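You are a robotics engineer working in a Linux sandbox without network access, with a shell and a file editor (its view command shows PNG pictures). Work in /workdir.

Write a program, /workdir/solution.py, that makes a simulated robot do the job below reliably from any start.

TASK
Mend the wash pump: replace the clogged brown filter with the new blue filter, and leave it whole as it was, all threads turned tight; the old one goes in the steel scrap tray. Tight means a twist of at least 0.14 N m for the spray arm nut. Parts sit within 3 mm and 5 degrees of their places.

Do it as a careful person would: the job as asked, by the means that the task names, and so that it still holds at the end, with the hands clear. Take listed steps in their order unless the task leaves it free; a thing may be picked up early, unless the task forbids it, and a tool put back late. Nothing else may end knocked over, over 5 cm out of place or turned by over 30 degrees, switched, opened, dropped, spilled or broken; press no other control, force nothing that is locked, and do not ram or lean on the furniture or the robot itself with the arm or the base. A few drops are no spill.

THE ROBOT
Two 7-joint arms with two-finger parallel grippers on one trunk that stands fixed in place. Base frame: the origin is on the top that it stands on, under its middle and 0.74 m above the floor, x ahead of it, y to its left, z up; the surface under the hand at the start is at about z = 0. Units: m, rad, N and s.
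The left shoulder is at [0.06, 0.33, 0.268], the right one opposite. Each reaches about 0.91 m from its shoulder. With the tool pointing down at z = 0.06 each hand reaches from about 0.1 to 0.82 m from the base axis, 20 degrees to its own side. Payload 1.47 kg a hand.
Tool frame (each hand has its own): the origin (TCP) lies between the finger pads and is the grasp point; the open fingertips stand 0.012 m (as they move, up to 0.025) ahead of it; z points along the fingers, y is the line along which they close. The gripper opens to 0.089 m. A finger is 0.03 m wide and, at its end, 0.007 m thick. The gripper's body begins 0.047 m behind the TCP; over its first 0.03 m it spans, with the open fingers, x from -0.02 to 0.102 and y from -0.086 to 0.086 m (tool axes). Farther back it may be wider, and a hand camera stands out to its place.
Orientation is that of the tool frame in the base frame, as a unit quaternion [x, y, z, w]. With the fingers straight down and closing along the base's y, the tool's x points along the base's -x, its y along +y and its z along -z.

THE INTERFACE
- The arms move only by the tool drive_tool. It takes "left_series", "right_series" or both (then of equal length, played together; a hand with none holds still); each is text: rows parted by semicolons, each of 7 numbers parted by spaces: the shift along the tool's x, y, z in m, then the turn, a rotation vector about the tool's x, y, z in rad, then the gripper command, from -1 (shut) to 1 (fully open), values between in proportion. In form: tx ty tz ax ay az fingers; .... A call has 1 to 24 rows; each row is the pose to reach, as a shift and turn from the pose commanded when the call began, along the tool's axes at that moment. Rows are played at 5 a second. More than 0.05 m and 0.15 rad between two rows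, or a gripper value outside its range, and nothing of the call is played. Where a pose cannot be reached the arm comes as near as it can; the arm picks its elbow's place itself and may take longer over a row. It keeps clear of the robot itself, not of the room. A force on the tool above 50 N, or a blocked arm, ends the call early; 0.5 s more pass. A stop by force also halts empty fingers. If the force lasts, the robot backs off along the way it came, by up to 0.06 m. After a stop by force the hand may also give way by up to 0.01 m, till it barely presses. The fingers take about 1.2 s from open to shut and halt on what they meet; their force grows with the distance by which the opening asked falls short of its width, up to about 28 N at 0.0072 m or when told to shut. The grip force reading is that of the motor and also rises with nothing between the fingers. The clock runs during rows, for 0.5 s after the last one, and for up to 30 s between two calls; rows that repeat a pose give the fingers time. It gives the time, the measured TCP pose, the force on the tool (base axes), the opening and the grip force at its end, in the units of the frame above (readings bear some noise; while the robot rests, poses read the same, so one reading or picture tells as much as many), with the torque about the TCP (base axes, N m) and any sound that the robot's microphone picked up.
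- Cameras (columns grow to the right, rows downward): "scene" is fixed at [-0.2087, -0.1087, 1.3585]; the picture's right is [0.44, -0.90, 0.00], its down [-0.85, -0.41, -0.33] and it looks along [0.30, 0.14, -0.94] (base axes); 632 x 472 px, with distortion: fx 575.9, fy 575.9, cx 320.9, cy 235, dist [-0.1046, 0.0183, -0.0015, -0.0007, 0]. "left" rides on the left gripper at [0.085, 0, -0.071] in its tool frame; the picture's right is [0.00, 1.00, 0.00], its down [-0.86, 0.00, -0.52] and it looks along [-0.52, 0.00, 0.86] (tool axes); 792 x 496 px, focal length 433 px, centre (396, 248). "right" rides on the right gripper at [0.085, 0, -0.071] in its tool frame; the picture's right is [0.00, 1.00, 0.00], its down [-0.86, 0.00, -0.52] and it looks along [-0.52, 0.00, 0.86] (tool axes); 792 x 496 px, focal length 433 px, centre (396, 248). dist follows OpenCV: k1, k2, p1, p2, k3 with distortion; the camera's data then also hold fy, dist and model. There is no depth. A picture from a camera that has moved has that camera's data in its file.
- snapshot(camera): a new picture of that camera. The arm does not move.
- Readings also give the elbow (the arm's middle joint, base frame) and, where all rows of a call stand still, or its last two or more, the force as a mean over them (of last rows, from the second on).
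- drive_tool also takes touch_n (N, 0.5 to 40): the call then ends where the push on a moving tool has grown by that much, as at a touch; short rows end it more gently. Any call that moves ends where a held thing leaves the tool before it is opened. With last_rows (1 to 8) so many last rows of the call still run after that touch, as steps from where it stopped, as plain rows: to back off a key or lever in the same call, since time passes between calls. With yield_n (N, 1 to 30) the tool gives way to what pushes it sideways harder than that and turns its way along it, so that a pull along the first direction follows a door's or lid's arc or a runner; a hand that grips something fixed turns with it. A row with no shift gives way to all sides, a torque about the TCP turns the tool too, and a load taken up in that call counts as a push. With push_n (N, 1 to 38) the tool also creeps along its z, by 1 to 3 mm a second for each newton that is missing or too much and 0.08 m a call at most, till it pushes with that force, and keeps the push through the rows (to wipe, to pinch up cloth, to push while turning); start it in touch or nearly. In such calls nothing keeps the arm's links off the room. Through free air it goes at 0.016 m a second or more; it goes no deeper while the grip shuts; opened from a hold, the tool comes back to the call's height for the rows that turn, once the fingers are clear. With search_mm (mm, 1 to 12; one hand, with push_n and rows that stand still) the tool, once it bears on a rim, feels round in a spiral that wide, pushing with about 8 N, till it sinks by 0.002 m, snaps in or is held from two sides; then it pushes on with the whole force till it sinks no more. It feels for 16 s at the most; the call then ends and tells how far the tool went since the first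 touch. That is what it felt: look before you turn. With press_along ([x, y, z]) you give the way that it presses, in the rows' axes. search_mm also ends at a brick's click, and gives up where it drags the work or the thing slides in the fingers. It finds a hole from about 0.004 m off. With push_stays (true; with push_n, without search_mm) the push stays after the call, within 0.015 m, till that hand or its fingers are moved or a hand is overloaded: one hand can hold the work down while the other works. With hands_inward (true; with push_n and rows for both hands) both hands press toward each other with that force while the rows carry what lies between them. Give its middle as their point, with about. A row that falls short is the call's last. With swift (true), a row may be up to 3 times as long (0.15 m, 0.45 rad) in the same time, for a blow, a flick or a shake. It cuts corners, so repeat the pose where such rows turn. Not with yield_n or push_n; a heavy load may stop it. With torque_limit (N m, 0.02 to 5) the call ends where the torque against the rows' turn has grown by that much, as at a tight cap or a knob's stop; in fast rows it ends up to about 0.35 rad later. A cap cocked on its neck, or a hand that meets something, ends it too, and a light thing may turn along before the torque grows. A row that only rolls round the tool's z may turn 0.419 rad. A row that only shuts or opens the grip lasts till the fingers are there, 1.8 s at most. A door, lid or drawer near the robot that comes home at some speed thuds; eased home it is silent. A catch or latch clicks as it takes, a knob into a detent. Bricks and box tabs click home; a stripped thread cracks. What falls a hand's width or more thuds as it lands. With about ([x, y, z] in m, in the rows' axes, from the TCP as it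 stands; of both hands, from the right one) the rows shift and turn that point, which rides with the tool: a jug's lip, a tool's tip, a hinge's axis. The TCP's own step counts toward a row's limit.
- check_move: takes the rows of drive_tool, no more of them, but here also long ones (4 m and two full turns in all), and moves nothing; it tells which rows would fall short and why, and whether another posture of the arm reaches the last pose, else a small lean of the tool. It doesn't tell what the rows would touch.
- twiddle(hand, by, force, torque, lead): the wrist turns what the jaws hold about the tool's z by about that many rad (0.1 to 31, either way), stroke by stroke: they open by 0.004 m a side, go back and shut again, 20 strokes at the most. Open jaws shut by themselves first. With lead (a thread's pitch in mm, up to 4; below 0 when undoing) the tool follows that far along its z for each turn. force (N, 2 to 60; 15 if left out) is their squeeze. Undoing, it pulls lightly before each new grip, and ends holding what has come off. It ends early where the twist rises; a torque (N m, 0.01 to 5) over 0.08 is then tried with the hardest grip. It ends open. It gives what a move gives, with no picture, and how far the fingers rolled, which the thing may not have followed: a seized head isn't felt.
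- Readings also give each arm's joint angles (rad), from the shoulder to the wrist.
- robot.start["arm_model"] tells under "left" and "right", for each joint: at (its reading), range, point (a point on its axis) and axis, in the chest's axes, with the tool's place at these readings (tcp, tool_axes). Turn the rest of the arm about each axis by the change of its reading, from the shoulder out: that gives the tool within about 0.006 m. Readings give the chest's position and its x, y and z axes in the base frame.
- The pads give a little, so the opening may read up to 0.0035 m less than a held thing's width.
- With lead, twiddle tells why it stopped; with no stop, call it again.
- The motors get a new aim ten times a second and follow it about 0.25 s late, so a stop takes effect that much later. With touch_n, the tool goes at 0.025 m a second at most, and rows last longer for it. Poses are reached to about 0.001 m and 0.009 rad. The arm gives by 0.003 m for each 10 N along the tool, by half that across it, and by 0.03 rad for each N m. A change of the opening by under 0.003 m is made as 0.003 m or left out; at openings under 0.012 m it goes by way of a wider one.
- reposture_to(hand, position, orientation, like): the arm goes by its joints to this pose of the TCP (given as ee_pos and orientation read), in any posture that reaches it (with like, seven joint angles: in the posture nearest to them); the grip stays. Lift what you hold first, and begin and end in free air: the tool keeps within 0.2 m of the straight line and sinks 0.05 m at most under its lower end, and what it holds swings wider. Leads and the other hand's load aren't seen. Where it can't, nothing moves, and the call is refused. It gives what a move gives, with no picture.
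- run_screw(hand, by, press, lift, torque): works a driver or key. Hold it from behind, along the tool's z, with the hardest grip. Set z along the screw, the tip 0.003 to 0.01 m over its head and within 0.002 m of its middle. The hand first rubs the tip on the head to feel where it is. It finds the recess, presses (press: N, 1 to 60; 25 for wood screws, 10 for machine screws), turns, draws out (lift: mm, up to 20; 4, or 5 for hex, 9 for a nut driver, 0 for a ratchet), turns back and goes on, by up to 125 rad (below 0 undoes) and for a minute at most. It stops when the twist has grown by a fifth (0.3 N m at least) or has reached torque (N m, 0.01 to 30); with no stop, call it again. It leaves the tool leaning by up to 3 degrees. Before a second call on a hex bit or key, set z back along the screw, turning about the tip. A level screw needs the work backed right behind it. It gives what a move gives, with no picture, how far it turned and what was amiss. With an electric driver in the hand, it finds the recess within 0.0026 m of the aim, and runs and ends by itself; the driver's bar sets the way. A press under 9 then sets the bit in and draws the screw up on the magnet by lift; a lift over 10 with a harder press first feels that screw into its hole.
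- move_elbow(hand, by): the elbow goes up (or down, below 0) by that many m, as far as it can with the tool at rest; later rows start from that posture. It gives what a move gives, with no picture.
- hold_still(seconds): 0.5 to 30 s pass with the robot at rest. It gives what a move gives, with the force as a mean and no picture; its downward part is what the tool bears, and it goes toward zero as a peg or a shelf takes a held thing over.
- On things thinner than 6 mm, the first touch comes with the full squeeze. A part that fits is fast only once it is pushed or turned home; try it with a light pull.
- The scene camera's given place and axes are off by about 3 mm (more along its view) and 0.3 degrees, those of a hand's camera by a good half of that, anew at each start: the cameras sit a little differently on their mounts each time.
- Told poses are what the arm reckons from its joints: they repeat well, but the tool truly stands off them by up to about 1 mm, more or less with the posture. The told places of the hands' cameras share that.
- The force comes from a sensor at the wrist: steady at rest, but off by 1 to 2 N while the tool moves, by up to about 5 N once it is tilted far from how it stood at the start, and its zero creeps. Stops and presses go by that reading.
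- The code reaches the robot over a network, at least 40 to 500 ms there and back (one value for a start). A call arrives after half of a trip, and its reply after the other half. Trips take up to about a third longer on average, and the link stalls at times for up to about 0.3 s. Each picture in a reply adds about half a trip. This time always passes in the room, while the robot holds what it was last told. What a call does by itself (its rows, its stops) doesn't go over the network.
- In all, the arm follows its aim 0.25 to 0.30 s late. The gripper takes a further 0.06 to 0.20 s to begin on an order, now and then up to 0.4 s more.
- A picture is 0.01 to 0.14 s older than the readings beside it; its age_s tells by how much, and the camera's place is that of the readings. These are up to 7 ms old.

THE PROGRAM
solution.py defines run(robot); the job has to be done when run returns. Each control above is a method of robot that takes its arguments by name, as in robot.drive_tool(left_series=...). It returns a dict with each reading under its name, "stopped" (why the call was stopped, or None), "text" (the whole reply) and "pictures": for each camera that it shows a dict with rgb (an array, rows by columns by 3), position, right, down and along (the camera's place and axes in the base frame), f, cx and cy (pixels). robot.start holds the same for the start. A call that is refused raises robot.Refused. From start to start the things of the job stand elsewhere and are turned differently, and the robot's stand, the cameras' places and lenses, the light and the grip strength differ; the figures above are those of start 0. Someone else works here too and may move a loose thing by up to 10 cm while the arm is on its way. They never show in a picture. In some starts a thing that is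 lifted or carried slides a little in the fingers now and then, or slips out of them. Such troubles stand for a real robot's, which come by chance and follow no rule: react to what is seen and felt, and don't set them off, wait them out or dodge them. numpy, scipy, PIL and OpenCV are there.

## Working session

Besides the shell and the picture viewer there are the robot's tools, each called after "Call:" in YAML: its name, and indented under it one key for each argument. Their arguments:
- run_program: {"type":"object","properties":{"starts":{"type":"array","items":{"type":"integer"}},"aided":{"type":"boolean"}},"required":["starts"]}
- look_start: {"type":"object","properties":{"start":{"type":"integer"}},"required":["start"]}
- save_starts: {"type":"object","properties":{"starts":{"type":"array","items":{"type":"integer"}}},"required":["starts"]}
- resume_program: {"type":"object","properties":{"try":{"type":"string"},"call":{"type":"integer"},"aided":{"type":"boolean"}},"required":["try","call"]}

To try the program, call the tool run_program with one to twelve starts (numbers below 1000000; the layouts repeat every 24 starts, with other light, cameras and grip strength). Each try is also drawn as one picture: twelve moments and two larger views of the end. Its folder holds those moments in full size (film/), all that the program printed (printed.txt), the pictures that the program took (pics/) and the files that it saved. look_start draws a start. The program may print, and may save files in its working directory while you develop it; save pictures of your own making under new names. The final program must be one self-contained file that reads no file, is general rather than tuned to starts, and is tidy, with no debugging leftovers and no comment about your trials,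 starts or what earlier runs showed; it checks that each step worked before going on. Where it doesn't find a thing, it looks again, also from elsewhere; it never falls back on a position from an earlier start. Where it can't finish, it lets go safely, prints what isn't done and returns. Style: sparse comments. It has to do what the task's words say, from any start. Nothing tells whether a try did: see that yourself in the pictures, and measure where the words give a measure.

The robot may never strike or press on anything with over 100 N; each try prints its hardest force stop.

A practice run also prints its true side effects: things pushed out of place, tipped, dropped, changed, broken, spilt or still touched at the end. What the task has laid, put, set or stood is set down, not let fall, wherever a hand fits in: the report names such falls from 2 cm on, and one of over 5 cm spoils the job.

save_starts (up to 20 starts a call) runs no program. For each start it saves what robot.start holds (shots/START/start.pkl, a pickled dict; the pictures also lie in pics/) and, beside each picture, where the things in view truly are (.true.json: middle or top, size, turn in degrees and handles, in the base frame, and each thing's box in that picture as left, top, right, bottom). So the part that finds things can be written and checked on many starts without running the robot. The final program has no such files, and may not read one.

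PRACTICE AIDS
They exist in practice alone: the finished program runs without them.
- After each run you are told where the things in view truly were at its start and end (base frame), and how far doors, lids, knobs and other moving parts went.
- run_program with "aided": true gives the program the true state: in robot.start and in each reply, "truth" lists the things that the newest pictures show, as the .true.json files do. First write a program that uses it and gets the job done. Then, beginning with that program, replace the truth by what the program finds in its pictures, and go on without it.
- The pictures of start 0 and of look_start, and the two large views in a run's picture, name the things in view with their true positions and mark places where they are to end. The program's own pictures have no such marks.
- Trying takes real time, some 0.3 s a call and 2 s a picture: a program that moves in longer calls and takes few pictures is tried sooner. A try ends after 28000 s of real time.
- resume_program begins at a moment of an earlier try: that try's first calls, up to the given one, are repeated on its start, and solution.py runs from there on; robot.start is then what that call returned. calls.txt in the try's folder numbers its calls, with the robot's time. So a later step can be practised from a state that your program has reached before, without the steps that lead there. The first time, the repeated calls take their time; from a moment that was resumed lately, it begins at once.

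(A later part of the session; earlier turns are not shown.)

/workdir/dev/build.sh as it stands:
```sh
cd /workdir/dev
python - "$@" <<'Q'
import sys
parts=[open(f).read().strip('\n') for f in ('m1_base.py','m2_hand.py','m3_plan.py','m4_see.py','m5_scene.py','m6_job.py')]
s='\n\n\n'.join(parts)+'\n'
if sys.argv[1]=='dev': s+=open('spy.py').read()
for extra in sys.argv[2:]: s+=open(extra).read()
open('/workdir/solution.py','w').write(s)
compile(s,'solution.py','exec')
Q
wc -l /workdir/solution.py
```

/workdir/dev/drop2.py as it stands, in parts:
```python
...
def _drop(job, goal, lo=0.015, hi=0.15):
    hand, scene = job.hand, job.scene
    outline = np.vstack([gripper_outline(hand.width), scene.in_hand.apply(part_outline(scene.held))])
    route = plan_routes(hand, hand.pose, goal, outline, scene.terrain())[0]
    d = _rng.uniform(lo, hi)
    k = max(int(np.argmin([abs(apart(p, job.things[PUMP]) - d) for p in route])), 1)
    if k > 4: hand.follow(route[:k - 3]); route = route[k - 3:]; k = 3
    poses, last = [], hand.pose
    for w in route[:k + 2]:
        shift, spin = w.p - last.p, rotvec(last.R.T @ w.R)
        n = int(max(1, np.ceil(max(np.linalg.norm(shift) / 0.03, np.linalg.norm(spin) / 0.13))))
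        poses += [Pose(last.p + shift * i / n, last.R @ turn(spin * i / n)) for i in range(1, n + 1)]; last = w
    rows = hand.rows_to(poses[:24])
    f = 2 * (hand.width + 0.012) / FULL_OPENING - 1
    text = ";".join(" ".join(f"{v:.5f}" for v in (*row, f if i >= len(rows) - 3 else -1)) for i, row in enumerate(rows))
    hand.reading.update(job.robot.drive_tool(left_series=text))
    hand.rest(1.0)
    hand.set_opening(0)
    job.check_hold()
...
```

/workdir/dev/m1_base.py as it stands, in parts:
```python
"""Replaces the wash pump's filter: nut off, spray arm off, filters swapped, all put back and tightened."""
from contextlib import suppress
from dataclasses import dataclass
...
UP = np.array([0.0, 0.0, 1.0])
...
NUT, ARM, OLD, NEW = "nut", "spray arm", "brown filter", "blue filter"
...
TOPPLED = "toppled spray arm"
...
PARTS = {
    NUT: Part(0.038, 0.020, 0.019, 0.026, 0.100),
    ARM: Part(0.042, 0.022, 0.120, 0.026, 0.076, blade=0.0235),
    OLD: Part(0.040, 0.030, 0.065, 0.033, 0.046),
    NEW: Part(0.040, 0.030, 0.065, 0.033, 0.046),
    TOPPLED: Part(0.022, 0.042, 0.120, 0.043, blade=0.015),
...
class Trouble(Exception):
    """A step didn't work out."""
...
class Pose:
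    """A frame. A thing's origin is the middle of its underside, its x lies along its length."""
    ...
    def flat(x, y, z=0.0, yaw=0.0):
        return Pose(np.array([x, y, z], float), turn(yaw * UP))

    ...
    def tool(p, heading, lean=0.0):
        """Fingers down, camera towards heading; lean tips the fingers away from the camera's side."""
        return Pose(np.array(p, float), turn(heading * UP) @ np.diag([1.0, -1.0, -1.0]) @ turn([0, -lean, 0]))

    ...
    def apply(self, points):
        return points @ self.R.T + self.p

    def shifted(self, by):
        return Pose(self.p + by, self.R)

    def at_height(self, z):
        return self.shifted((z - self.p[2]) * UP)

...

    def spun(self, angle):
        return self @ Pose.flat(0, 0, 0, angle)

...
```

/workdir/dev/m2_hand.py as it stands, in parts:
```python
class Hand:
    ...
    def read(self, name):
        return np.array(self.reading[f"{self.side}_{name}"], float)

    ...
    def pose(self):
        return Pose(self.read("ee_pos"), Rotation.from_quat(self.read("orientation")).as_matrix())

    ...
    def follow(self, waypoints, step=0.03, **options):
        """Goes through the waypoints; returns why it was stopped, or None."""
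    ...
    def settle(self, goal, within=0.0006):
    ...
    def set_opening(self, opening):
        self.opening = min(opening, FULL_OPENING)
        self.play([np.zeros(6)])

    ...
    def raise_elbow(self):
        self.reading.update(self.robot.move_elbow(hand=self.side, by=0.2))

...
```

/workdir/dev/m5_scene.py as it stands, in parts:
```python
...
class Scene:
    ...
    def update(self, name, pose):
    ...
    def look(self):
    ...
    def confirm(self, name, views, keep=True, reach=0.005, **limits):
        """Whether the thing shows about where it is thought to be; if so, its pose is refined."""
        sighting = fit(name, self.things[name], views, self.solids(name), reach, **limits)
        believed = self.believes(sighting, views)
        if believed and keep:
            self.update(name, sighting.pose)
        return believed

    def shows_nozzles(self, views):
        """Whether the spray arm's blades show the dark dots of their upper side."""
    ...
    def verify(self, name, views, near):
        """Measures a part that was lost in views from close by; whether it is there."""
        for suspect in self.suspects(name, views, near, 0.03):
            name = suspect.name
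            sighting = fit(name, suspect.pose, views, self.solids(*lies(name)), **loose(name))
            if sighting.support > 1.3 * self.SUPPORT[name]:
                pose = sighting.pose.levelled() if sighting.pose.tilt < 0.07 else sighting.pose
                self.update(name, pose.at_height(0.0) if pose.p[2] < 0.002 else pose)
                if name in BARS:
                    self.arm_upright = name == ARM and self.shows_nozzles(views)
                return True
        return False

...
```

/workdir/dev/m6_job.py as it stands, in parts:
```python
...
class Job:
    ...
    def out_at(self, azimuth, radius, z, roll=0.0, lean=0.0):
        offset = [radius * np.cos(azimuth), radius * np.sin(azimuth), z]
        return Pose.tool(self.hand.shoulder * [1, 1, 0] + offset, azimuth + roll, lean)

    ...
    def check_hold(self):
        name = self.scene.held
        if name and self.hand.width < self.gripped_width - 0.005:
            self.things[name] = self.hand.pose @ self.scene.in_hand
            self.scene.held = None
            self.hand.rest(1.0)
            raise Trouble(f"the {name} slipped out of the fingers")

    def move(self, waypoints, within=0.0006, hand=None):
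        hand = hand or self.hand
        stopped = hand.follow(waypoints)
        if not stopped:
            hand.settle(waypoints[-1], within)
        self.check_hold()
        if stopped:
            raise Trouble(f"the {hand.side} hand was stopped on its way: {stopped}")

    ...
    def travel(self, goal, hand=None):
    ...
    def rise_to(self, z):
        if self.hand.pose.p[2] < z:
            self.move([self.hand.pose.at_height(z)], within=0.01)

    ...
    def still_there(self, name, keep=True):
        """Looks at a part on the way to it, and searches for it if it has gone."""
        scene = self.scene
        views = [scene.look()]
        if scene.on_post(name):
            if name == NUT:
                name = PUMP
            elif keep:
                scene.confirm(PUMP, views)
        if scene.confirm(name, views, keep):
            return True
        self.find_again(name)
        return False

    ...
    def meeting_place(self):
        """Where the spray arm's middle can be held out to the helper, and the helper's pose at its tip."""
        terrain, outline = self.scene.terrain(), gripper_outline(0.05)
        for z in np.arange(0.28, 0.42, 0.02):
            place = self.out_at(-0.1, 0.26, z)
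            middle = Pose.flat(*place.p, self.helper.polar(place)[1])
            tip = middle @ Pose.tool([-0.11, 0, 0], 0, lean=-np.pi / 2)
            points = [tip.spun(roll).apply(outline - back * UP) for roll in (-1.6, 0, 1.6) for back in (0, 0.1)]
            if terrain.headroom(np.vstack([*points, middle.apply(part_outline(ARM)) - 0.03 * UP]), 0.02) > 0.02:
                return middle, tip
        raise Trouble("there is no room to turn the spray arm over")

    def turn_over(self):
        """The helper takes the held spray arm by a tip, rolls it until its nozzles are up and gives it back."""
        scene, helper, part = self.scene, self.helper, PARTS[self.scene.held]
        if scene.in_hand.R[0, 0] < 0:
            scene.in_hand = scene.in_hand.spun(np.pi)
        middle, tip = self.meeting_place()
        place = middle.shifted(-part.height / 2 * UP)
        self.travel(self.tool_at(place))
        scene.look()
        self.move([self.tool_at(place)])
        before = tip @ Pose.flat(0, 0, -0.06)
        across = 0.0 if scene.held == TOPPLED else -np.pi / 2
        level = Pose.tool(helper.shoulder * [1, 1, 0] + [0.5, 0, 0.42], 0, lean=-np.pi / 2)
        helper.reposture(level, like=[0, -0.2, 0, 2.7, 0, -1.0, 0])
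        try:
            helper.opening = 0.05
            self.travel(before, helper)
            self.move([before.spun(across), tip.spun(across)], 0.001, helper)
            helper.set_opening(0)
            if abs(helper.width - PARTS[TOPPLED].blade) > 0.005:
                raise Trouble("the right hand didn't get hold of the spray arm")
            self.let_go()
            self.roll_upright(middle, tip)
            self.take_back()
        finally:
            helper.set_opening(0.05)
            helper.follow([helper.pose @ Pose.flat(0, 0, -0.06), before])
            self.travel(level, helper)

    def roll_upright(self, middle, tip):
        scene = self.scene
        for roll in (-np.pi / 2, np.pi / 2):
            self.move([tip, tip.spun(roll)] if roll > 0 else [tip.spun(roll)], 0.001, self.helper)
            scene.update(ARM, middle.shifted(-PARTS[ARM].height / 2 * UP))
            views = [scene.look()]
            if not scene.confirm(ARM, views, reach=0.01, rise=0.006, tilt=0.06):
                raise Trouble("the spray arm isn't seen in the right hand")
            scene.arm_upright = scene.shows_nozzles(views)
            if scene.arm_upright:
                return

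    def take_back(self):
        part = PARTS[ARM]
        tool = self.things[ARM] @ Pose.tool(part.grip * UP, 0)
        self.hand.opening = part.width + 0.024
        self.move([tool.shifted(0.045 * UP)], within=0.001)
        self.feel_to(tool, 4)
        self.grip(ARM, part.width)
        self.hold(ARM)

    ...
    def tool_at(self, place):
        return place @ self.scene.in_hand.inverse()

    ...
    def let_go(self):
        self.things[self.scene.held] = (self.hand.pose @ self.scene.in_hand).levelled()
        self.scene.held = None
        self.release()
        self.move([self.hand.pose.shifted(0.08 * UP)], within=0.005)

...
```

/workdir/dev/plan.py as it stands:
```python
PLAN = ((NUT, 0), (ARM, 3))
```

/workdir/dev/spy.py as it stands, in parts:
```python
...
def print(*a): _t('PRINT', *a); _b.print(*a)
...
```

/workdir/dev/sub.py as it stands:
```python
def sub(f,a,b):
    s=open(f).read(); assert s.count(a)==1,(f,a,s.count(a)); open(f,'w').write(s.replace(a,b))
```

```bash
cd /workdir/runs/019_start56; grep -n -A22 " meet " trace.txt | cut -c1-170 | head -52; grep "turn_over" calls2.txt | sed 's/fetch>turn_over//; s/drive_tool//' | cut -c1-300 | head -34; grep -n -A8 "grasp toppled" trace.txt | cut -c1-170| head -34
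```

```text
95: 166  303.1 meet [0.3187 0.304  0.28  ]
96- 170  312.2 look d036_fetch-turn_over
97- 170  312.2     grip spray arm [ 2.8 -1.  25.9] [0.3178 0.3055 0.2687] err [0.4 2.5 2.7] yaw -0.6 tilt 2.3/177
98- 172  318.1 reposture right [ 1.628 -0.909 -1.105  2.632  0.548 -1.168 -1.166] None
99- 180  339.2 PRINT Trying again: the right hand fell short of its pose.
100- 180  339.2 parking spray arm [0.4  0.36 0.  ] 30
101- 183  344.8 look d037_lay_down
102- 183  344.8     grip spray arm [ 1.9 -0.8 26.4] [0.3995 0.3594 0.0241] err [1.4 1.4 2.1] yaw 0.0 tilt 0.7/178
103- 185  349.1 lower spray arm 2.5 [0.3 0.6 0.4]
104- 191  360.0 look d038_find_again-views_from
105- 194  364.8 look d039_find_again-views_from
106- 194  364.8 suspects 4s 
107-          spray arm 0.90 2.0 [0.3983 0.3599 0.0015] err [  0.4   1.8 -20.5] yaw 0.0 tilt 0.6/178
108- 197  374.3 look d040_find_again-locate-examine-views_from
109- 200  379.8 look d041_find_again-locate-examine-views_from
110- 203  385.3 look d042_find_again-locate-examine-views_from
111- 203  385.3 suspects 5s 
112-          spray arm 0.90 2.9 [0.3987 0.3594 0.002 ] err [  0.7   1.2 -20. ] yaw -0.1 tilt 0.8/178
113- 203  385.3 nozzles False
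114- 203  385.3 PRINT found again spray arm [0.3986 0.3595 0.0026] err [  0.6   1.5 -19.4] yaw -0.0 tilt 0.0/178 DOWN
115- 203  385.3 grasp spray arm [0.    0.    0.026] tilt 0.00 0.058
116- 206  396.7 look d043_fetch-take-approach-still_there
117- 206  396.7     yes spray arm sup 0.80 seen 0.90 doubt 0.20 [0.3994 0.3599 0.0026] err [  1.4   1.9 -19.4] yaw -0.0 tilt 0.0/178
--
124: 217  412.3 meet [0.3187 0.304  0.28  ]
125- 220  417.8 look d047_fetch-turn_over
126- 220  417.8     grip spray arm [ 1.  -0.8 25.1] [0.319  0.3034 0.2692] err [0.  2.4 3.2] yaw -0.0 tilt 0.1/178
127- 222  425.7 reposture right [-1.496 -0.726  1.084  2.655 -0.492 -1.087  0.949] None
128- 231  444.9 look d048_fetch-turn_over-roll_upright
129- 231  444.9     yes spray arm sup 0.75 seen 0.93 doubt 0.57 [0.3186 0.303  0.2696] err [-0.1  1.3  1.6] yaw 0.0 tilt 2.3/179
130- 231  444.9 nozzles False
131- 234  452.8 look d049_fetch-turn_over-roll_upright
132- 234  452.8     yes spray arm sup 0.87 seen 0.93 doubt 0.54 [0.3151 0.3041 0.2719] err [-0.9  0.1  1.9] yaw -0.3 tilt 0.3/1
133- 234  452.8 nozzles True
134- 242  474.9 PRINT turned over
135- 242  474.9 parking spray arm [0.4  0.35 0.  ] 30
136- 245  480.8 look d050_fetch-lay_down
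137- 245  480.8     grip spray arm [-1.  -1.  26.4] [0.3978 0.3492 0.0241] err [-1.2  0.2  1.1] yaw 0.3 tilt 0.5/0
138- 247  485.1 lower spray arm 0.3 [0.2 0.  1.2]
139- 253  495.7 look d051_fetch-find_again-views_from
140- 256  500.6 look d052_fetch-find_again-views_from
141- 256  500.6 suspects 6s 
142-          spray arm 0.91 2.0 [ 0.4011  0.3509 -0.0003] err [-0.9  0.9 -0.3] yaw -0.2 tilt 0.3/0
143- 259  511.4 look d053_fetch-find_again-locate-examine-views_from
144- 262  516.9 look d054_fetch-find_again-locate-examine-views_from
145- 265  522.3 look d055_fetch-find_again-locate-examine-views_from
146- 265  522.3 suspects 8s 
168  >travel t=310.0 [0.3068, 0.2998, 0.2731] q=[-0.016, -0.887, 0.117, 2.616, 0.068, 1.349, 0.756] F=[0.3, 0.1, -0.8] T=[0.0, 0.04, -0.01] w=0.042   []
169  >travel t=312.2 [0.3164, 0.3013, 0.2944] q=[-0.166, -0.846, 0.225, 2.522, 0.12, 1.403, 1.148] F=[0.1, 0.1, -0.5] T=[-0.02, 0.01, -0.01] w=0.042   []
171   t=314.0 [0.3185, 0.3001, 0.2944] q=[-0.175, -0.796, 0.23, 2.487, 0.12, 1.431, 1.161] F=[0.4, 0.0, -0.3] T=[0.0, 0.06, -0.01] w=0.042   []
172 reposture_to  t=318.1 [0.3185, 0.3002, 0.2947] q=[-0.175, -0.796, 0.23, 2.485, 0.12, 1.431, 1.161] F=[0.6, 0.2, -0.5] T=[-0.02, 0.09, 0.0] w=0.042   []
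174  >travel t=324.9 [0.3185, 0.3002, 0.2947] q=[-0.175, -0.796, 0.23, 2.485, 0.12, 1.431, 1.161] F=[0.6, 0.3, -0.5] T=[-0.03, 0.09, 0.0] w=0.042 R [0.3814, 0.0682, 0.3148] [2.773, -0.899, -1.618, 2.691, 0.147, -1.367, -0.939] [-0.4, 0.8, 1.9] 0.0501  []
175  >travel t=327.4 [0.3184, 0.3001, 0.2946] q=[-0.175, -0.796, 0.23, 2.485, 0.12, 1.431, 1.161] F=[0.5, 0.5, -0.6] T=[-0.06, 0.07, 0.0] w=0.042 R [0.2771, 0.1368, 0.2857] [3.061, -1.367, -1.576, 2.67, 0.063, -1.449, -1.384] [-0.9, 0.9, 2.2] 0.0501  []
176   t=328.5 [0.3185, 0.3001, 0.2947] q=[-0.175, -0.796, 0.23, 2.485, 0.12, 1.431, 1.161] F=[0.5, 0.4, -0.7] T=[-0.05, 0.07, -0.01] w=0.042 R [0.2771, 0.1367, 0.2854] [3.06, -1.365, -1.578, 2.67, 0.061, -1.447, -1.381] [-0.6, 0.6, 1.9] 0.0501  []
177   t=330.6 [0.3185, 0.3002, 0.2947] q=[-0.175, -0.796, 0.23, 2.485, 0.12, 1.431, 1.161] F=[0.5, 0.4, -0.7] T=[-0.05, 0.08, 0.0] w=0.042 R [0.2537, 0.123, 0.2824] [3.068, -1.367, -1.581, 2.74, 0.056, -1.499, -1.375] [-1.0, 0.2, 2.3] 0.0501  []
179  >travel t=336.7 [0.3185, 0.3002, 0.2947] q=[-0.175, -0.796, 0.23, 2.485, 0.12, 1.431, 1.161] F=[0.5, 0.4, -0.7] T=[-0.06, 0.08, -0.01] w=0.042 R [0.5425, -0.204, 0.3901] [2.119, -1.304, -1.161, 2.634, 0.475, -1.4, -1.527] [-0.6, -0.2, 0.8] 0.0501  []
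180  >travel t=339.2 [0.3185, 0.3001, 0.2947] q=[-0.175, -0.796, 0.23, 2.485, 0.12, 1.431, 1.161] F=[0.5, 0.3, -0.7] T=[-0.04, 0.07, 0.0] w=0.042 R [0.56, -0.3292, 0.4203] [1.892, -1.312, -1.061, 2.571, 0.569, -1.4, -1.611] [-0.2, -0.3, 0.6] 0.0501  []
219  >travel t=417.8 [0.3192, 0.3014, 0.2943] q=[-0.182, -0.794, 0.223, 2.487, 0.129, 1.429, 1.14] F=[0.2, -0.1, -0.3] T=[0.02, 0.03, -0.01] w=0.042   []
221   t=419.6 [0.3185, 0.3021, 0.294] q=[-0.182, -0.798, 0.222, 2.491, 0.129, 1.429, 1.138] F=[0.4, -0.1, -0.6] T=[0.02, 0.06, -0.01] w=0.042   []
222 reposture_to  t=425.7 [0.3186, 0.3021, 0.294] q=[-0.182, -0.798, 0.222, 2.489, 0.129, 1.429, 1.138] F=[0.3, 0.0, -0.7] T=[0.01, 0.04, -0.01] w=0.042   []
224  >travel t=432.1 [0.3186, 0.3021, 0.294] q=[-0.182, -0.798, 0.222, 2.491, 0.129, 1.429, 1.138] F=[0.3, -0.1, -0.7] T=[0.03, 0.04, -0.01] w=0.042 R [0.3804, 0.0682, 0.3143] [-0.977, -0.927, 1.599, 2.695, -0.157, -1.363, 0.977] [-1.4, 0.5, 1.3] 0.0501  []
225  >travel t=434.8 [0.3185, 0.3021, 0.294] q=[-0.182, -0.798, 0.222, 2.491, 0.129, 1.429, 1.138] F=[0.3, -0.1, -0.5] T=[0.03, 0.04, -0.01] w=0.042 R [0.2551, 0.1467, 0.2797] [-0.791, -0.977, 1.766, 2.674, -0.038, -1.431, 0.955] [-0.7, 0.2, 1.9] 0.0501  []
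226   t=439.0 [0.3186, 0.3021, 0.294] q=[-0.182, -0.798, 0.222, 2.491, 0.129, 1.429, 1.138] F=[0.3, -0.1, -0.6] T=[0.03, 0.04, -0.01] w=0.042 R [0.2773, 0.2021, 0.2797] [-0.862, -1.203, 1.717, 2.464, -0.033, -1.337, -0.391] [-1.1, 0.6, 2.0] 0.0501  []
227   t=440.7 [0.3194, 0.3025, 0.2949] q=[-0.182, -0.794, 0.218, 2.485, 0.131, 1.431, 1.134] F=[-0.6, -1.1, 1.2] T=[-0.11, 0.09, -0.05] w=0.042 R [0.2775, 0.2018, 0.2801] [-0.859, -1.196, 1.712, 2.466, -0.044, -1.332, -0.389] [0.0, 1.7, 2.5] 0.0159  []
228  >let_go>release t=442.2 [0.3193, 0.303, 0.2947] q=[-0.182, -0.796, 0.218, 2.487, 0.129, 1.431, 1.133] F=[0.5, -0.1, -0.1] T=[0.03, 0.07, -0.01] w=0.06   []
229  >let_go t=443.8 [0.3194, 0.3023, 0.3744] q=[-0.197, -0.742, 0.197, 2.229, 0.106, 1.634, 1.134] F=[0.0, 0.1, 0.1] T=[-0.01, 0.0, -0.02] w=0.06   []
230  >roll_upright t=444.9 [0.3194, 0.3022, 0.3742] q=[-0.197, -0.74, 0.197, 2.229, 0.105, 1.634, 1.134] F=[0.1, 0.1, 0.1] T=[-0.01, 0.02, -0.01] w=0.06 R [0.2773, 0.2015, 0.2806] [-0.86, -1.194, 1.714, 2.466, -0.044, -1.333, -0.386] [-0.7, 0.6, 2.1] 0.0159  []
232  >roll_upright t=451.4 [0.3193, 0.3022, 0.3742] q=[-0.197, -0.74, 0.197, 2.229, 0.105, 1.634, 1.134] F=[0.0, 0.1, 0.0] T=[0.0, 0.0, -0.02] w=0.06 R [0.2778, 0.2022, 0.2795] [-1.431, -0.485, 2.55, 2.47, -0.005, -1.312, 1.59] [-0.8, 0.5, 1.6] 0.0159  []
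233  >roll_upright t=452.8 [0.3193, 0.3022, 0.3742] q=[-0.197, -0.74, 0.197, 2.229, 0.105, 1.634, 1.134] F=[0.0, 0.1, 0.0] T=[-0.01, 0.0, -0.01] w=0.06 R [0.2767, 0.203, 0.2803] [-1.475, -0.473, 2.601, 2.468, -0.01, -1.316, 1.81] [-1.1, 0.5, 1.7] 0.0159  []
235  >take_back t=454.9 [0.3153, 0.3041, 0.3429] q=[-0.192, -0.771, 0.19, 2.335, 0.119, 1.573, 1.124] F=[0.0, -0.2, 0.0] T=[0.04, 0.0, 0.0] w=0.066   []
236  >take_back t=457.6 [0.3146, 0.3038, 0.298] q=[-0.185, -0.808, 0.199, 2.485, 0.141, 1.45, 1.122] F=[0.3, 0.2, 0.7] T=[-0.01, 0.05, -0.02] w=0.066   []
237  >take_back>grip t=460.1 [0.3149, 0.3034, 0.2982] q=[-0.183, -0.806, 0.201, 2.484, 0.141, 1.45, 1.122] F=[1.3, -0.3, 0.7] T=[0.02, 0.06, -0.01] w=0.042   []
238   t=461.8 [0.3148, 0.3035, 0.298] q=[-0.183, -0.806, 0.201, 2.485, 0.141, 1.45, 1.122] F=[0.4, 0.3, 0.6] T=[-0.03, 0.07, -0.01] w=0.042 R [0.2768, 0.2028, 0.2799] [-1.477, -0.475, 2.599, 2.468, -0.014, -1.316, 1.812] [-0.8, 0.4, 2.0] 0.0501  []
239   t=465.9 [0.3148, 0.3034, 0.298] q=[-0.183, -0.806, 0.201, 2.485, 0.141, 1.45, 1.122] F=[0.5, 0.2, 0.6] T=[-0.02, 0.08, -0.02] w=0.042 R [0.2541, 0.147, 0.28] [-1.129, -0.475, 2.238, 2.677, -0.019, -1.422, 0.372] [-1.0, 0.5, 2.2] 0.0501  []
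241  >travel t=472.2 [0.3148, 0.3035, 0.2979] q=[-0.183, -0.806, 0.201, 2.485, 0.141, 1.45, 1.122] F=[0.4, 0.2, 0.7] T=[-0.03, 0.05, -0.01] w=0.042 R [0.5431, -0.1863, 0.3839] [-1.539, 0.363, 1.983, 2.723, 0.19, -1.061, -0.428] [-0.8, 0.2, 1.0] 0.0501  []
242  >travel t=474.9 [0.3148, 0.3034, 0.298] q=[-0.183, -0.806, 0.201, 2.485, 0.141, 1.45, 1.122] F=[0.4, 0.2, 0.6] T=[-0.02, 0.06, -0.02] w=0.042 R [0.5593, -0.3298, 0.4205] [-1.874, 0.52, 2.161, 2.686, 0.391, -0.997, -0.668] [-1.2, 0.3, 0.3] 0.0501  []
216: 363  735.4 grasp toppled spray arm [-0.05   0.     0.043] tilt 0.00 0.031
217- 366  747.8 look d084_fetch-take-approach-still_there
218- 366  747.8     yes toppled spray arm sup 0.70 seen 1.00 doubt 0.20 [0.285  0.2361 0.    ] err [-1.   1.1  0. ] yaw 0.1 tilt 0.0/90
219- 369  751.5 look d085_fetch-take-approach-still_there
220- 369  751.5     yes toppled spray arm sup 0.74 seen 0.86 doubt 0.16 [0.2847 0.2362 0.    ] err [-1.3  1.2  0. ] yaw -0.0 tilt 0.0/90
221- 371  754.9 look d086_fetch-take-approach-still_there
222- 371  754.9     yes toppled spray arm sup 0.74 seen 0.45 doubt 0.21 [0.285  0.2371 0.    ] err [-1.   2.1  0. ] yaw -1.7 tilt 0.0/90
223- 374  759.4 look d087_fetch-take
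224- 374  759.4     grip toppled spray arm [-48.3   0.1  38.3] [0.2864 0.2341 0.0351] err [-1.1 -0.   5. ] yaw 0.2 tilt 2.9/90
--
239: 397  807.6 grasp toppled spray arm [0.    0.    0.043] tilt 0.00 0.038
240- 400  820.2 look d094_fetch-take-approach-still_there
241- 400  820.2     yes toppled spray arm sup 0.69 seen 0.83 doubt 0.41 [0.4192 0.3393 0.    ] err [-1.  -0.6 -0.1] yaw -0.1 tilt 6.2/90
242- 403  823.9 look d095_fetch-take-approach-still_there
243- 403  823.9     yes toppled spray arm sup 0.75 seen 0.83 doubt 0.38 [0.4173 0.3389 0.    ] err [-2.9 -1.  -0.1] yaw -0.1 tilt 6.2/90
244- 407  830.0 look d096_fetch-take-approach-still_there
245- 407  830.0     NO  toppled spray arm sup 0.38 seen 0.41 doubt 8.09 [0.3619 0.324  0.    ] err [-58.3 -15.9  -0.1] yaw -0.3 tilt 6.2/90
246- 411  838.2 look d097_fetch-take-approach-still_there-find_again-views_from
247- 414  843.1 look d098_fetch-take-approach-still_there-find_again-views_from
--
256: 423  864.7 grasp toppled spray arm [0.    0.    0.043] tilt 0.00 0.038
257- 426  877.6 look d102_fetch-take-approach-still_there
258- 426  877.6     yes toppled spray arm sup 0.67 seen 0.83 doubt 0.41 [0.4188 0.339  0.    ] err [-1.5 -0.8 -0.1] yaw -0.1 tilt 6.3/90
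259- 431  883.1 look d103_fetch-take-approach-still_there
260- 431  883.1     yes toppled spray arm sup 0.75 seen 0.83 doubt 0.38 [0.4175 0.3388 0.    ] err [-2.8 -1.1 -0.1] yaw -0.1 tilt 6.3/90
261- 436  890.1 look d104_fetch-take-approach-still_there
262- 436  890.1     NO  toppled spray arm sup 0.43 seen 0.41 doubt 7.08 [0.3624 0.3242 0.    ] err [-57.9 -15.7  -0.1] yaw -0.2 tilt 6.3/90
263- 440  898.4 look d105_fetch-take-approach-still_there-find_again-views_from
264- 443  903.2 look d106_fetch-take-approach-still_there-find_again-views_from
--
273: 452  924.9 grasp toppled spray arm [0.    0.    0.043] tilt 0.00 0.038
274- 455  937.4 look d110_fetch-take-approach-still_there
275- 455  937.4     yes toppled spray arm sup 0.69 seen 0.83 doubt 0.41 [0.4188 0.3391 0.    ] err [-1.5 -0.8 -0.1] yaw -0.1 tilt 6.3/90
276- 460  943.4 look d111_fetch-take-approach-still_there
```

```bash
cd /workdir/runs/019_start57; grep -n -B14 "slipped" trace.txt | cut -c1-170 | sed -n 17,32p; n=$(grep "slipped" trace.txt | sed -n 2p | awk '{print $1}'); awk -v n=$n '$1>=n-7 && $1<=n' calls2.txt | cut -c1-260; cd ../019_start54;  grep "slipped" trace.txt; grep -n "leaves\|left the\|slip" calls2.txt | cut -c1-330
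```

```text
79- 147  224.6 look d029_find_again-locate-examine-views_from
80- 150  229.1 look d030_find_again-locate-examine-views_from
81- 153  233.5 look d031_find_again-locate-examine-views_from
82- 153  233.5 suspects 6s 
83-          spray arm 0.93 2.9 [0.2781 0.2797 0.0017] err [ 0.3 -0.   1.7] yaw 0.6 tilt 2.2/180
84- 153  233.5 nozzles False
85- 153  233.5 PRINT found again spray arm [0.2779 0.2795 0.0022] err [-0.1 -0.5  2.2] yaw 0.5 tilt 0.0/180 DOWN
86- 153  233.5 grasp spray arm [0.05   0.     0.0284] tilt 0.20 0.0395
87- 156  243.5 look d032_fetch-take-approach-still_there
88- 156  243.5     yes spray arm sup 0.82 seen 0.72 doubt 0.19 [0.2783 0.2799 0.0022] err [ 0.3 -0.1  2.2] yaw 0.3 tilt 0.0/180
89- 161  247.9 look d033_fetch-take-approach-still_there
90- 161  247.9     yes spray arm sup 0.73 seen 0.75 doubt 0.12 [0.279  0.279  0.0022] err [ 1.  -1.   2.2] yaw 0.3 tilt 0.0/180
91- 165  252.5 look d034_fetch-take-approach-still_there
92- 165  252.5     yes spray arm sup 0.73 seen 0.78 doubt 0.12 [0.2786 0.2789 0.0022] err [ 0.6 -1.1  2.2] yaw 0.4 tilt 0.0/180
93: 168  257.7 PRINT Trying again: the spray arm slipped out of the fingers.
--
162 drive_tool fetch>take>approach t=249.0 [0.2449, 0.3165, 0.0751] q=[0.463, -0.686, -0.339, 3.054, -0.41, 0.955, -0.337] F=[0.1, 0.1, 0.4] T=[-0.02, 0.0, 0.0] w=0.0391   []
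163 drive_tool fetch>take>approach t=249.9 [0.2454, 0.316, 0.0759] q=[0.483, -0.689, -0.368, 3.049, -0.422, 0.963, -0.34] F=[0.0, 0.2, 0.4] T=[-0.03, -0.01, 0.0] w=0.0391   []
164 drive_tool fetch>take>approach t=252.5 [0.2457, 0.3163, 0.0302] q=[0.469, -0.44, -0.401, 3.082, -0.48, 0.682, -0.311] F=[0.1, 0.0, 0.7] T=[-0.02, -0.01, 0.01] w=0.0391   []
166 drive_tool fetch>take>grip t=254.2 [0.2457, 0.3163, 0.0303] q=[0.469, -0.44, -0.403, 3.084, -0.48, 0.684, -0.312] F=[-0.2, 0.1, 0.8] T=[-0.03, 0.0, 0.0] w=0.0245   []
167 drive_tool fetch>take t=256.1 [0.2458, 0.316, 0.0599] q=[0.469, -0.616, -0.374, 3.07, -0.442, 0.867, -0.333] F=[0.0, 0.0, 0.5] T=[-0.02, -0.02, -0.01] w=0.0  stopped in row 7 (left hand): the held thing left the tool; the commanded pose is now the  []
168 hold_still fetch>take>check_hold t=257.7 [0.2458, 0.316, 0.0598] q=[0.471, -0.613, -0.374, 3.068, -0.44, 0.867, -0.335] F=[0.1, 0.1, 0.3] T=[-0.02, 0.0, -0.01] w=0.0   []
 148  239.7 PRINT Trying again: the spray arm slipped out of the fingers.
 178  292.3 PRINT Trying again: the spray arm slipped out of the fingers.
 215  354.8 PRINT Trying again: the spray arm slipped out of the fingers.
 249  414.5 PRINT Trying again: the spray arm slipped out of the fingers.
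```

```bash
cd /workdir/runs/019_start54; for n in 148 178 215 249; do awk -v n=$n '$1>=n-3 && $1<=n' calls2.txt | sed 's/q=\[[^]]*\]//' | cut -c1-230; echo; done; grep -h "held thing" ../01[45]*/calls2.txt | sed 's/q=\[[^]]*\]//' | cut -c1-200
```

```text
145 drive_tool  t=234.4 [0.2695, 0.269, 0.1593]  F=[-0.1, -0.2, -0.2] T=[0.02, -0.03, -0.01] w=0.0538   []
146 hold_still  t=236.1 [0.2692, 0.2687, 0.1591]  F=[-0.2, 0.0, -0.1] T=[-0.01, -0.04, -0.01] w=0.0538   []
147 drive_tool  t=237.9 [0.2692, 0.2687, 0.159]  F=[-0.3, 0.0, -0.2] T=[-0.01, -0.05, -0.01] w=0.0   []
148 hold_still check_hold t=239.7 [0.2692, 0.2687, 0.159]  F=[-0.2, -0.2, -0.3] T=[0.04, -0.04, 0.0] w=0.0   []

176 drive_tool fetch>take>grip t=288.5 [0.2369, 0.2311, 0.0793]  F=[-0.1, -0.1, -0.1] T=[0.02, 0.01, -0.02] w=0.0421   []
177 drive_tool fetch>take t=290.6 [0.2368, 0.2312, 0.1094]  F=[0.3, -0.5, -0.2] T=[0.06, 0.02, -0.02] w=0.0351   []
178 hold_still fetch>take>check_hold t=292.3 [0.2368, 0.2312, 0.1094]  F=[0.1, -0.2, -0.3] T=[0.03, -0.01, -0.02] w=0.0   []

212 drive_tool  t=349.6 [0.2109, 0.1926, 0.1465]  F=[-0.1, -0.7, 0.0] T=[0.08, -0.03, -0.04] w=0.0538   []
213 hold_still  t=351.3 [0.2108, 0.1928, 0.1461]  F=[0.1, -0.4, -0.4] T=[0.06, 0.0, -0.03] w=0.0538   []
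214 drive_tool  t=353.1 [0.2108, 0.1928, 0.1461]  F=[0.1, -0.8, -0.4] T=[0.11, -0.01, -0.03] w=0.0   []
215 hold_still check_hold t=354.8 [0.2108, 0.1928, 0.1461]  F=[0.0, -0.5, -0.2] T=[0.06, -0.03, -0.04] w=0.0   []

246 drive_tool  t=409.3 [0.2102, 0.1916, 0.1466]  F=[0.4, -0.7, -0.1] T=[0.11, 0.03, -0.02] w=0.0538   []
247 hold_still  t=411.0 [0.2103, 0.1918, 0.1464]  F=[0.3, -0.6, -0.2] T=[0.09, 0.02, -0.03] w=0.0538   []
248 drive_tool  t=412.8 [0.2103, 0.1918, 0.1463]  F=[0.3, -0.8, -0.2] T=[0.12, 0.01, -0.03] w=0.0   []
249 hold_still check_hold t=414.5 [0.2103, 0.1918, 0.1463]  F=[0.4, -0.8, -0.2] T=[0.11, 0.04, -0.02] w=0.0   []

195 drive_tool take t=278.4 [0.3394, 0.1801, 0.0562]  F=[-0.4, -0.1, -0.2] T=[0.03, -0.06, -0.01] w=0.0248 stopped in row 7 (left hand): the held thing left the tool; the commanded pose is now the  []
134 drive_tool park>travel t=244.9 [0.2702, 0.307, 0.1436]  F=[0.4, -0.3, 0.2] T=[0.04, 0.06, 0.0] w=0.0064 stopped in row 18 (left hand): the held thing left the tool; the commanded pose is now the [
204 drive_tool seat>thread_on>bring_over>travel t=305.9 [0.2457, 0.1163, 0.1294]  F=[0.0, 0.5, 0.3] T=[-0.07, -0.01, 0.0] w=0.0273 stopped in row 7 (left hand): the held thing left the tool; the comma
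183 drive_tool seat>thread_on>bring_over>travel t=251.5 [0.2333, 0.4759, 0.095]  F=[0.2, -0.2, 0.1] T=[0.01, 0.02, 0.01] w=0.0 stopped in row 6 (left hand): the held thing left the tool; the commanded
137 drive_tool take t=199.1 [0.1707, 0.1511, 0.1306]  F=[-0.2, -0.1, -0.1] T=[0.02, -0.04, 0.01] w=0.0212 stopped in row 7 (left hand): the held thing left the tool; the commanded pose is now the  []
233 drive_tool seat>thread_on>bring_over>travel t=321.5 [0.2295, 0.0888, 0.1338]  F=[0.1, -0.2, 0.1] T=[0.04, 0.0, 0.01] w=0.0145 stopped in row 8 (left hand): the held thing left the tool; the comman
```

```bash
cd /workdir/dev; cat > exp1.py <<'Q'


def run(robot):
    np.set_printoptions(suppress=True, precision=2)
    job = Job(robot); h = job.helper
    def q(tag): _b.print(tag, h.read('joint angles'), h.read('elbow'))
    h.follow([h.pose.at_height(0.38), Pose.tool([0.36, -0.2, 0.38], 2.2), Pose.tool([0.34, -0.39, 0.33], 1.1)])
    job.rise_to(0.36); job.travel(job.out_at(-0.1, 0.26, 0.36, 1.28))
    q('rest')
    def at(r, z, lean, az=0): return Pose.tool(h.shoulder * [1, 1, 0] + [r * np.cos(az), r * np.sin(az), z], az, -lean)
    h.follow([at(.45, .38, 0)]); q('radial')
    h.raise_elbow(); q('elbow')
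    for _ in range(2):
        h.follow([at(.6, .38, np.pi / 2)]); q('level')
        middle, tip = job.meeting_place()
        before = tip @ Pose.flat(0, 0, -0.06)
        job.travel(before, h); q('before')
        h.follow([before.spun(-np.pi / 2), tip.spun(-np.pi / 2)]); q('tip')
        h.follow([tip, tip.spun(np.pi / 2)]); q('rolled')
        h.follow([h.pose @ Pose.flat(0, 0, -0.06), before]); q('before')
        job.travel(at(.6, .38, np.pi / 2), h)
    q('end')
Q
bash build.sh dev exp1.py
```

```text
1503 /workdir/solution.py
```

Call:
run_program:
  starts: [48,56]
  aided: true

```text
start 48: the program ran to its end; ended at 78 s after 27 calls; force stops 0; side effects: none; picture: runs/020_start48/film.png
truly, at the start (base frame, m): blue filter middle [0.314, 0.475, 0.015], turned 3.0 degrees; white spray arm middle [0.17, 0.15, 0.087], turned -90.0 degrees; spray arm nut middle [0.17, 0.15, 0.11], turned -90.0 degrees; clogged brown filter middle [0.17, 0.15, 0.061], turned -90.0 degrees; pump scrap top [0.2, -0.16, 0.004], turned -90.0 degrees; leaflet middle [0.488, 0.162, 0.133], turned -91.0 degrees; wash pump middle [0.17, 0.141, 0.057], turned -90.0 degrees; steel scrap tray middle [0.2, -0.16, 0.011], turned -90.0 degrees
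truly, at the end (base frame, m): blue filter middle [0.314, 0.475, 0.015], turned 3.0 degrees; white spray arm middle [0.17, 0.15, 0.087], turned -90.0 degrees; spray arm nut middle [0.17, 0.15, 0.11], turned -90.0 degrees; clogged brown filter middle [0.17, 0.15, 0.061], turned -90.0 degrees; pump scrap top [0.2, -0.16, 0.004], turned -90.0 degrees; leaflet middle [0.488, 0.162, 0.133], turned -91.0 degrees; wash pump middle [0.17, 0.141, 0.057], turned -90.0 degrees
rest [ 0.1  -0.68 -0.21  2.32 -0.13  1.49 -1.16] [-0.08 -0.35  0.53]
radial [-0.   -0.08  0.    1.7   0.    1.53  0.  ] [ 0.09 -0.33  0.56]
elbow [-0.   -0.08  0.    1.7   0.    1.52  0.  ] [ 0.09 -0.33  0.56]
level [-0.04  0.16  0.04  2.4  -0.   -0.98 -0.01] [ 0.16 -0.33  0.55]
before [ 0.64  0.37  0.58  2.68 -0.   -1.42 -0.2 ] [ 0.16 -0.22  0.53]
tip [ 0.93  0.43  0.28  2.47  0.   -1.31 -1.69] [ 0.15 -0.19  0.51]
rolled [ 0.23  0.79  1.13  2.47  0.03 -1.32  0.87] [ 0.27 -0.23  0.46]
before [ 0.5   0.41  0.73  2.68  0.01 -1.42 -0.28] [ 0.18 -0.23  0.52]
level [-0.16  0.17  0.18  2.4   0.03 -1.   -0.05] [ 0.16 -0.34  0.55]
before [ 0.51  0.41  0.73  2.68  0.01 -1.42 -0.27] [ 0.18 -0.23  0.52]
tip [ 0.83  0.44  0.39  2.47  0.01 -1.31 -1.74] [ 0.16 -0.19  0.51]
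rolled [ 0.14  1.    1.3   2.46  0.02 -1.33  0.62] [ 0.31 -0.24  0.41]
before [ 0.36  0.47  0.9   2.68  0.01 -1.43 -0.36] [ 0.2  -0.23  0.51]
end [-0.36  0.18  0.39  2.4   0.03 -0.99 -0.09] [ 0.16 -0.35  0.55]

start 56: the program ran to its end; ended at 87 s after 28 calls; force stops 0; side effects: none; picture: runs/020_start56/film.png
truly, at the start (base frame, m): blue filter middle [0.213, 0.396, 0.015], turned 138.0 degrees; white spray arm middle [0.17, 0.15, 0.087], turned -90.0 degrees; spray arm nut middle [0.17, 0.15, 0.11], turned -90.0 degrees; clogged brown filter middle [0.17, 0.15, 0.061], turned -90.0 degrees; leaflet middle [0.474, 0.016, 0.133], turned -84.0 degrees; wash pump middle [0.17, 0.141, 0.057], turned -90.0 degrees; steel scrap tray middle [0.2, -0.16, 0.011], turned -90.0 degrees
truly, at the end (base frame, m): blue filter middle [0.213, 0.396, 0.015], turned 138.0 degrees; white spray arm middle [0.17, 0.15, 0.087], turned -90.0 degrees; spray arm nut middle [0.17, 0.15, 0.11], turned -90.0 degrees; clogged brown filter middle [0.17, 0.15, 0.061], turned -90.0 degrees; wash pump middle [0.17, 0.141, 0.057], turned -90.0 degrees; leaflet middle [0.474, 0.016, 0.133], turned -84.0 degrees
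rest [ 0.11 -0.68 -0.22  2.32 -0.13  1.49 -1.16] [-0.08 -0.36  0.53]
radial [ 0.01 -0.08 -0.    1.7  -0.01  1.53  0.01] [ 0.09 -0.33  0.56]
elbow [ 0.01 -0.08 -0.    1.7  -0.01  1.52  0.  ] [ 0.09 -0.33  0.56]
level [-0.04  0.17  0.04  2.4   0.01 -0.99 -0.02] [ 0.16 -0.33  0.55]
before [ 0.64  0.36  0.58  2.68  0.01 -1.42 -0.2 ] [ 0.16 -0.22  0.53]
tip [ 0.92  0.43  0.29  2.47 -0.01 -1.31 -1.68] [ 0.15 -0.19  0.51]
rolled [ 0.2   0.83  1.18  2.47  0.03 -1.32  0.82] [ 0.28 -0.24  0.45]
before [ 0.48  0.43  0.77  2.68  0.02 -1.43 -0.3 ] [ 0.18 -0.23  0.52]
level [-0.2   0.17  0.22  2.4   0.02 -0.99 -0.05] [ 0.16 -0.34  0.55]
before [ 0.48  0.41  0.77  2.68  0.03 -1.42 -0.28] [ 0.18 -0.23  0.52]
tip [ 0.81  0.45  0.41  2.47  0.   -1.31 -1.74] [ 0.16 -0.19  0.51]
rolled [ 0.13  1.03  1.33  2.46  0.03 -1.33  0.58] [ 0.31 -0.25  0.41]
before [ 0.34  0.49  0.93  2.68  0.02 -1.43 -0.39] [ 0.2  -0.23  0.51]
end [-0.44  0.19  0.48  2.39  0.03 -0.99 -0.1 ] [ 0.16 -0.35  0.55]
```

```bash
cd /workdir/dev; cat > ed5.py <<'Q'
from sub import sub
s=open('m6_job.py').read()
a=s.index('    def turn_over(self):'); b=s.index('    def take_back(self):')
s=s[:a]+'''    def turn_over(self):
        """The helper takes the held spray arm by a tip, rolls it until its nozzles are up and gives it back."""
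        scene, helper = self.scene, self.helper
        if scene.in_hand.R[0, 0] < 0:
            scene.in_hand = scene.in_hand.spun(np.pi)
        middle, tip = self.meeting_place()
        place = middle.shifted(-PARTS[scene.held].height / 2 * UP)
        self.travel(self.tool_at(place))
        scene.look()
        self.move([self.tool_at(place)], within=0.001)
        across = 0.0 if scene.held == TOPPLED else -np.pi / 2
        with self.helper_out():
            self.travel(tip.backed(0.06), helper)
            self.move([tip.backed(0.06).spun(across), tip.spun(across)], 0.001, helper)
            helper.set_opening(0)
            self.check_hold()
            if abs(helper.width - PARTS[TOPPLED].blade) > 0.005:
                raise Trouble("the right hand didn't get hold of the spray arm")
            self.let_go()
            self.roll_upright(middle, tip)
            self.take_back()

    @contextmanager
    def helper_out(self):
        """Points the helper ahead for a while. It tips in its shoulder's plane, or else its wrist would flip."""
        helper = self.helper
        rest, foot = helper.pose, helper.shoulder * [1, 1, 0]
        down, ahead = Pose.tool(foot + [0.45, 0, 0.38], 0), Pose.tool(foot + [0.6, 0, 0.38], 0, lean=-np.pi / 2)
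        helper.opening = 0.05
        helper.follow([down])
        helper.raise_elbow()
        helper.follow([ahead])
        try:
            yield
        finally:
            helper.set_opening(0.05)
            clear = helper.pose.backed(0.06)
            helper.follow([clear, Pose.tool(clear.p, np.arctan2(clear.R[1, 2], clear.R[0, 2]), lean=-np.pi / 2)])
            self.travel(ahead, helper)
            helper.raise_elbow()
            helper.follow([down, rest])

    def roll_upright(self, middle, tip):
        scene = self.scene
        for way in ([tip.spun(-np.pi / 2)], [tip, tip.spun(np.pi / 2)]):
            self.move(way, 0.001, self.helper)
            scene.update(ARM, middle.shifted(-PARTS[ARM].height / 2 * UP))
            views = [scene.look()]
            if not scene.confirm(ARM, views, reach=0.01, rise=0.006, tilt=0.06):
                raise Trouble("the spray arm isn't seen in the right hand")
            scene.arm_upright = scene.shows_nozzles(views)
            if scene.arm_upright:
                return

'''+s[b:]
open('m6_job.py','w').write(s)
sub('m6_job.py','''            hand.settle(waypoints[-1], within)
        self.check_hold()
''','''            hand.settle(waypoints[-1], within)
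        if hand is self.hand:
            self.check_hold()
''')
sub('m6_job.py','''        if scene.confirm(name, views, keep):
            return True
''','''        if scene.confirm(name, views, keep, level=0.02 if keep else 0.001):
            return True
''')
sub('m1_base.py','from contextlib import suppress','from contextlib import contextmanager, suppress')
sub('m1_base.py','''    def spun(self, angle):''','''    def backed(self, distance):
        return self.shifted(-distance * self.R[:, 2])

    def spun(self, angle):''')
sub('m6_job.py','''[tip.spun(roll).apply(outline - back * UP) for roll''','''[tip.backed(back).spun(roll).apply(outline) for roll''')
sub('m5_scene.py','pose.p[2] < 0.002 else','pose.p[2] < 0.004 else')
Q
python ed5.py; echo "PLAN = ((NUT, 0), (ARM, 4))" > plan.py; bash build.sh dev drop2.py plan.py; awk 'length>120' m?_*.py
```

```text
1543 /workdir/solution.py
```

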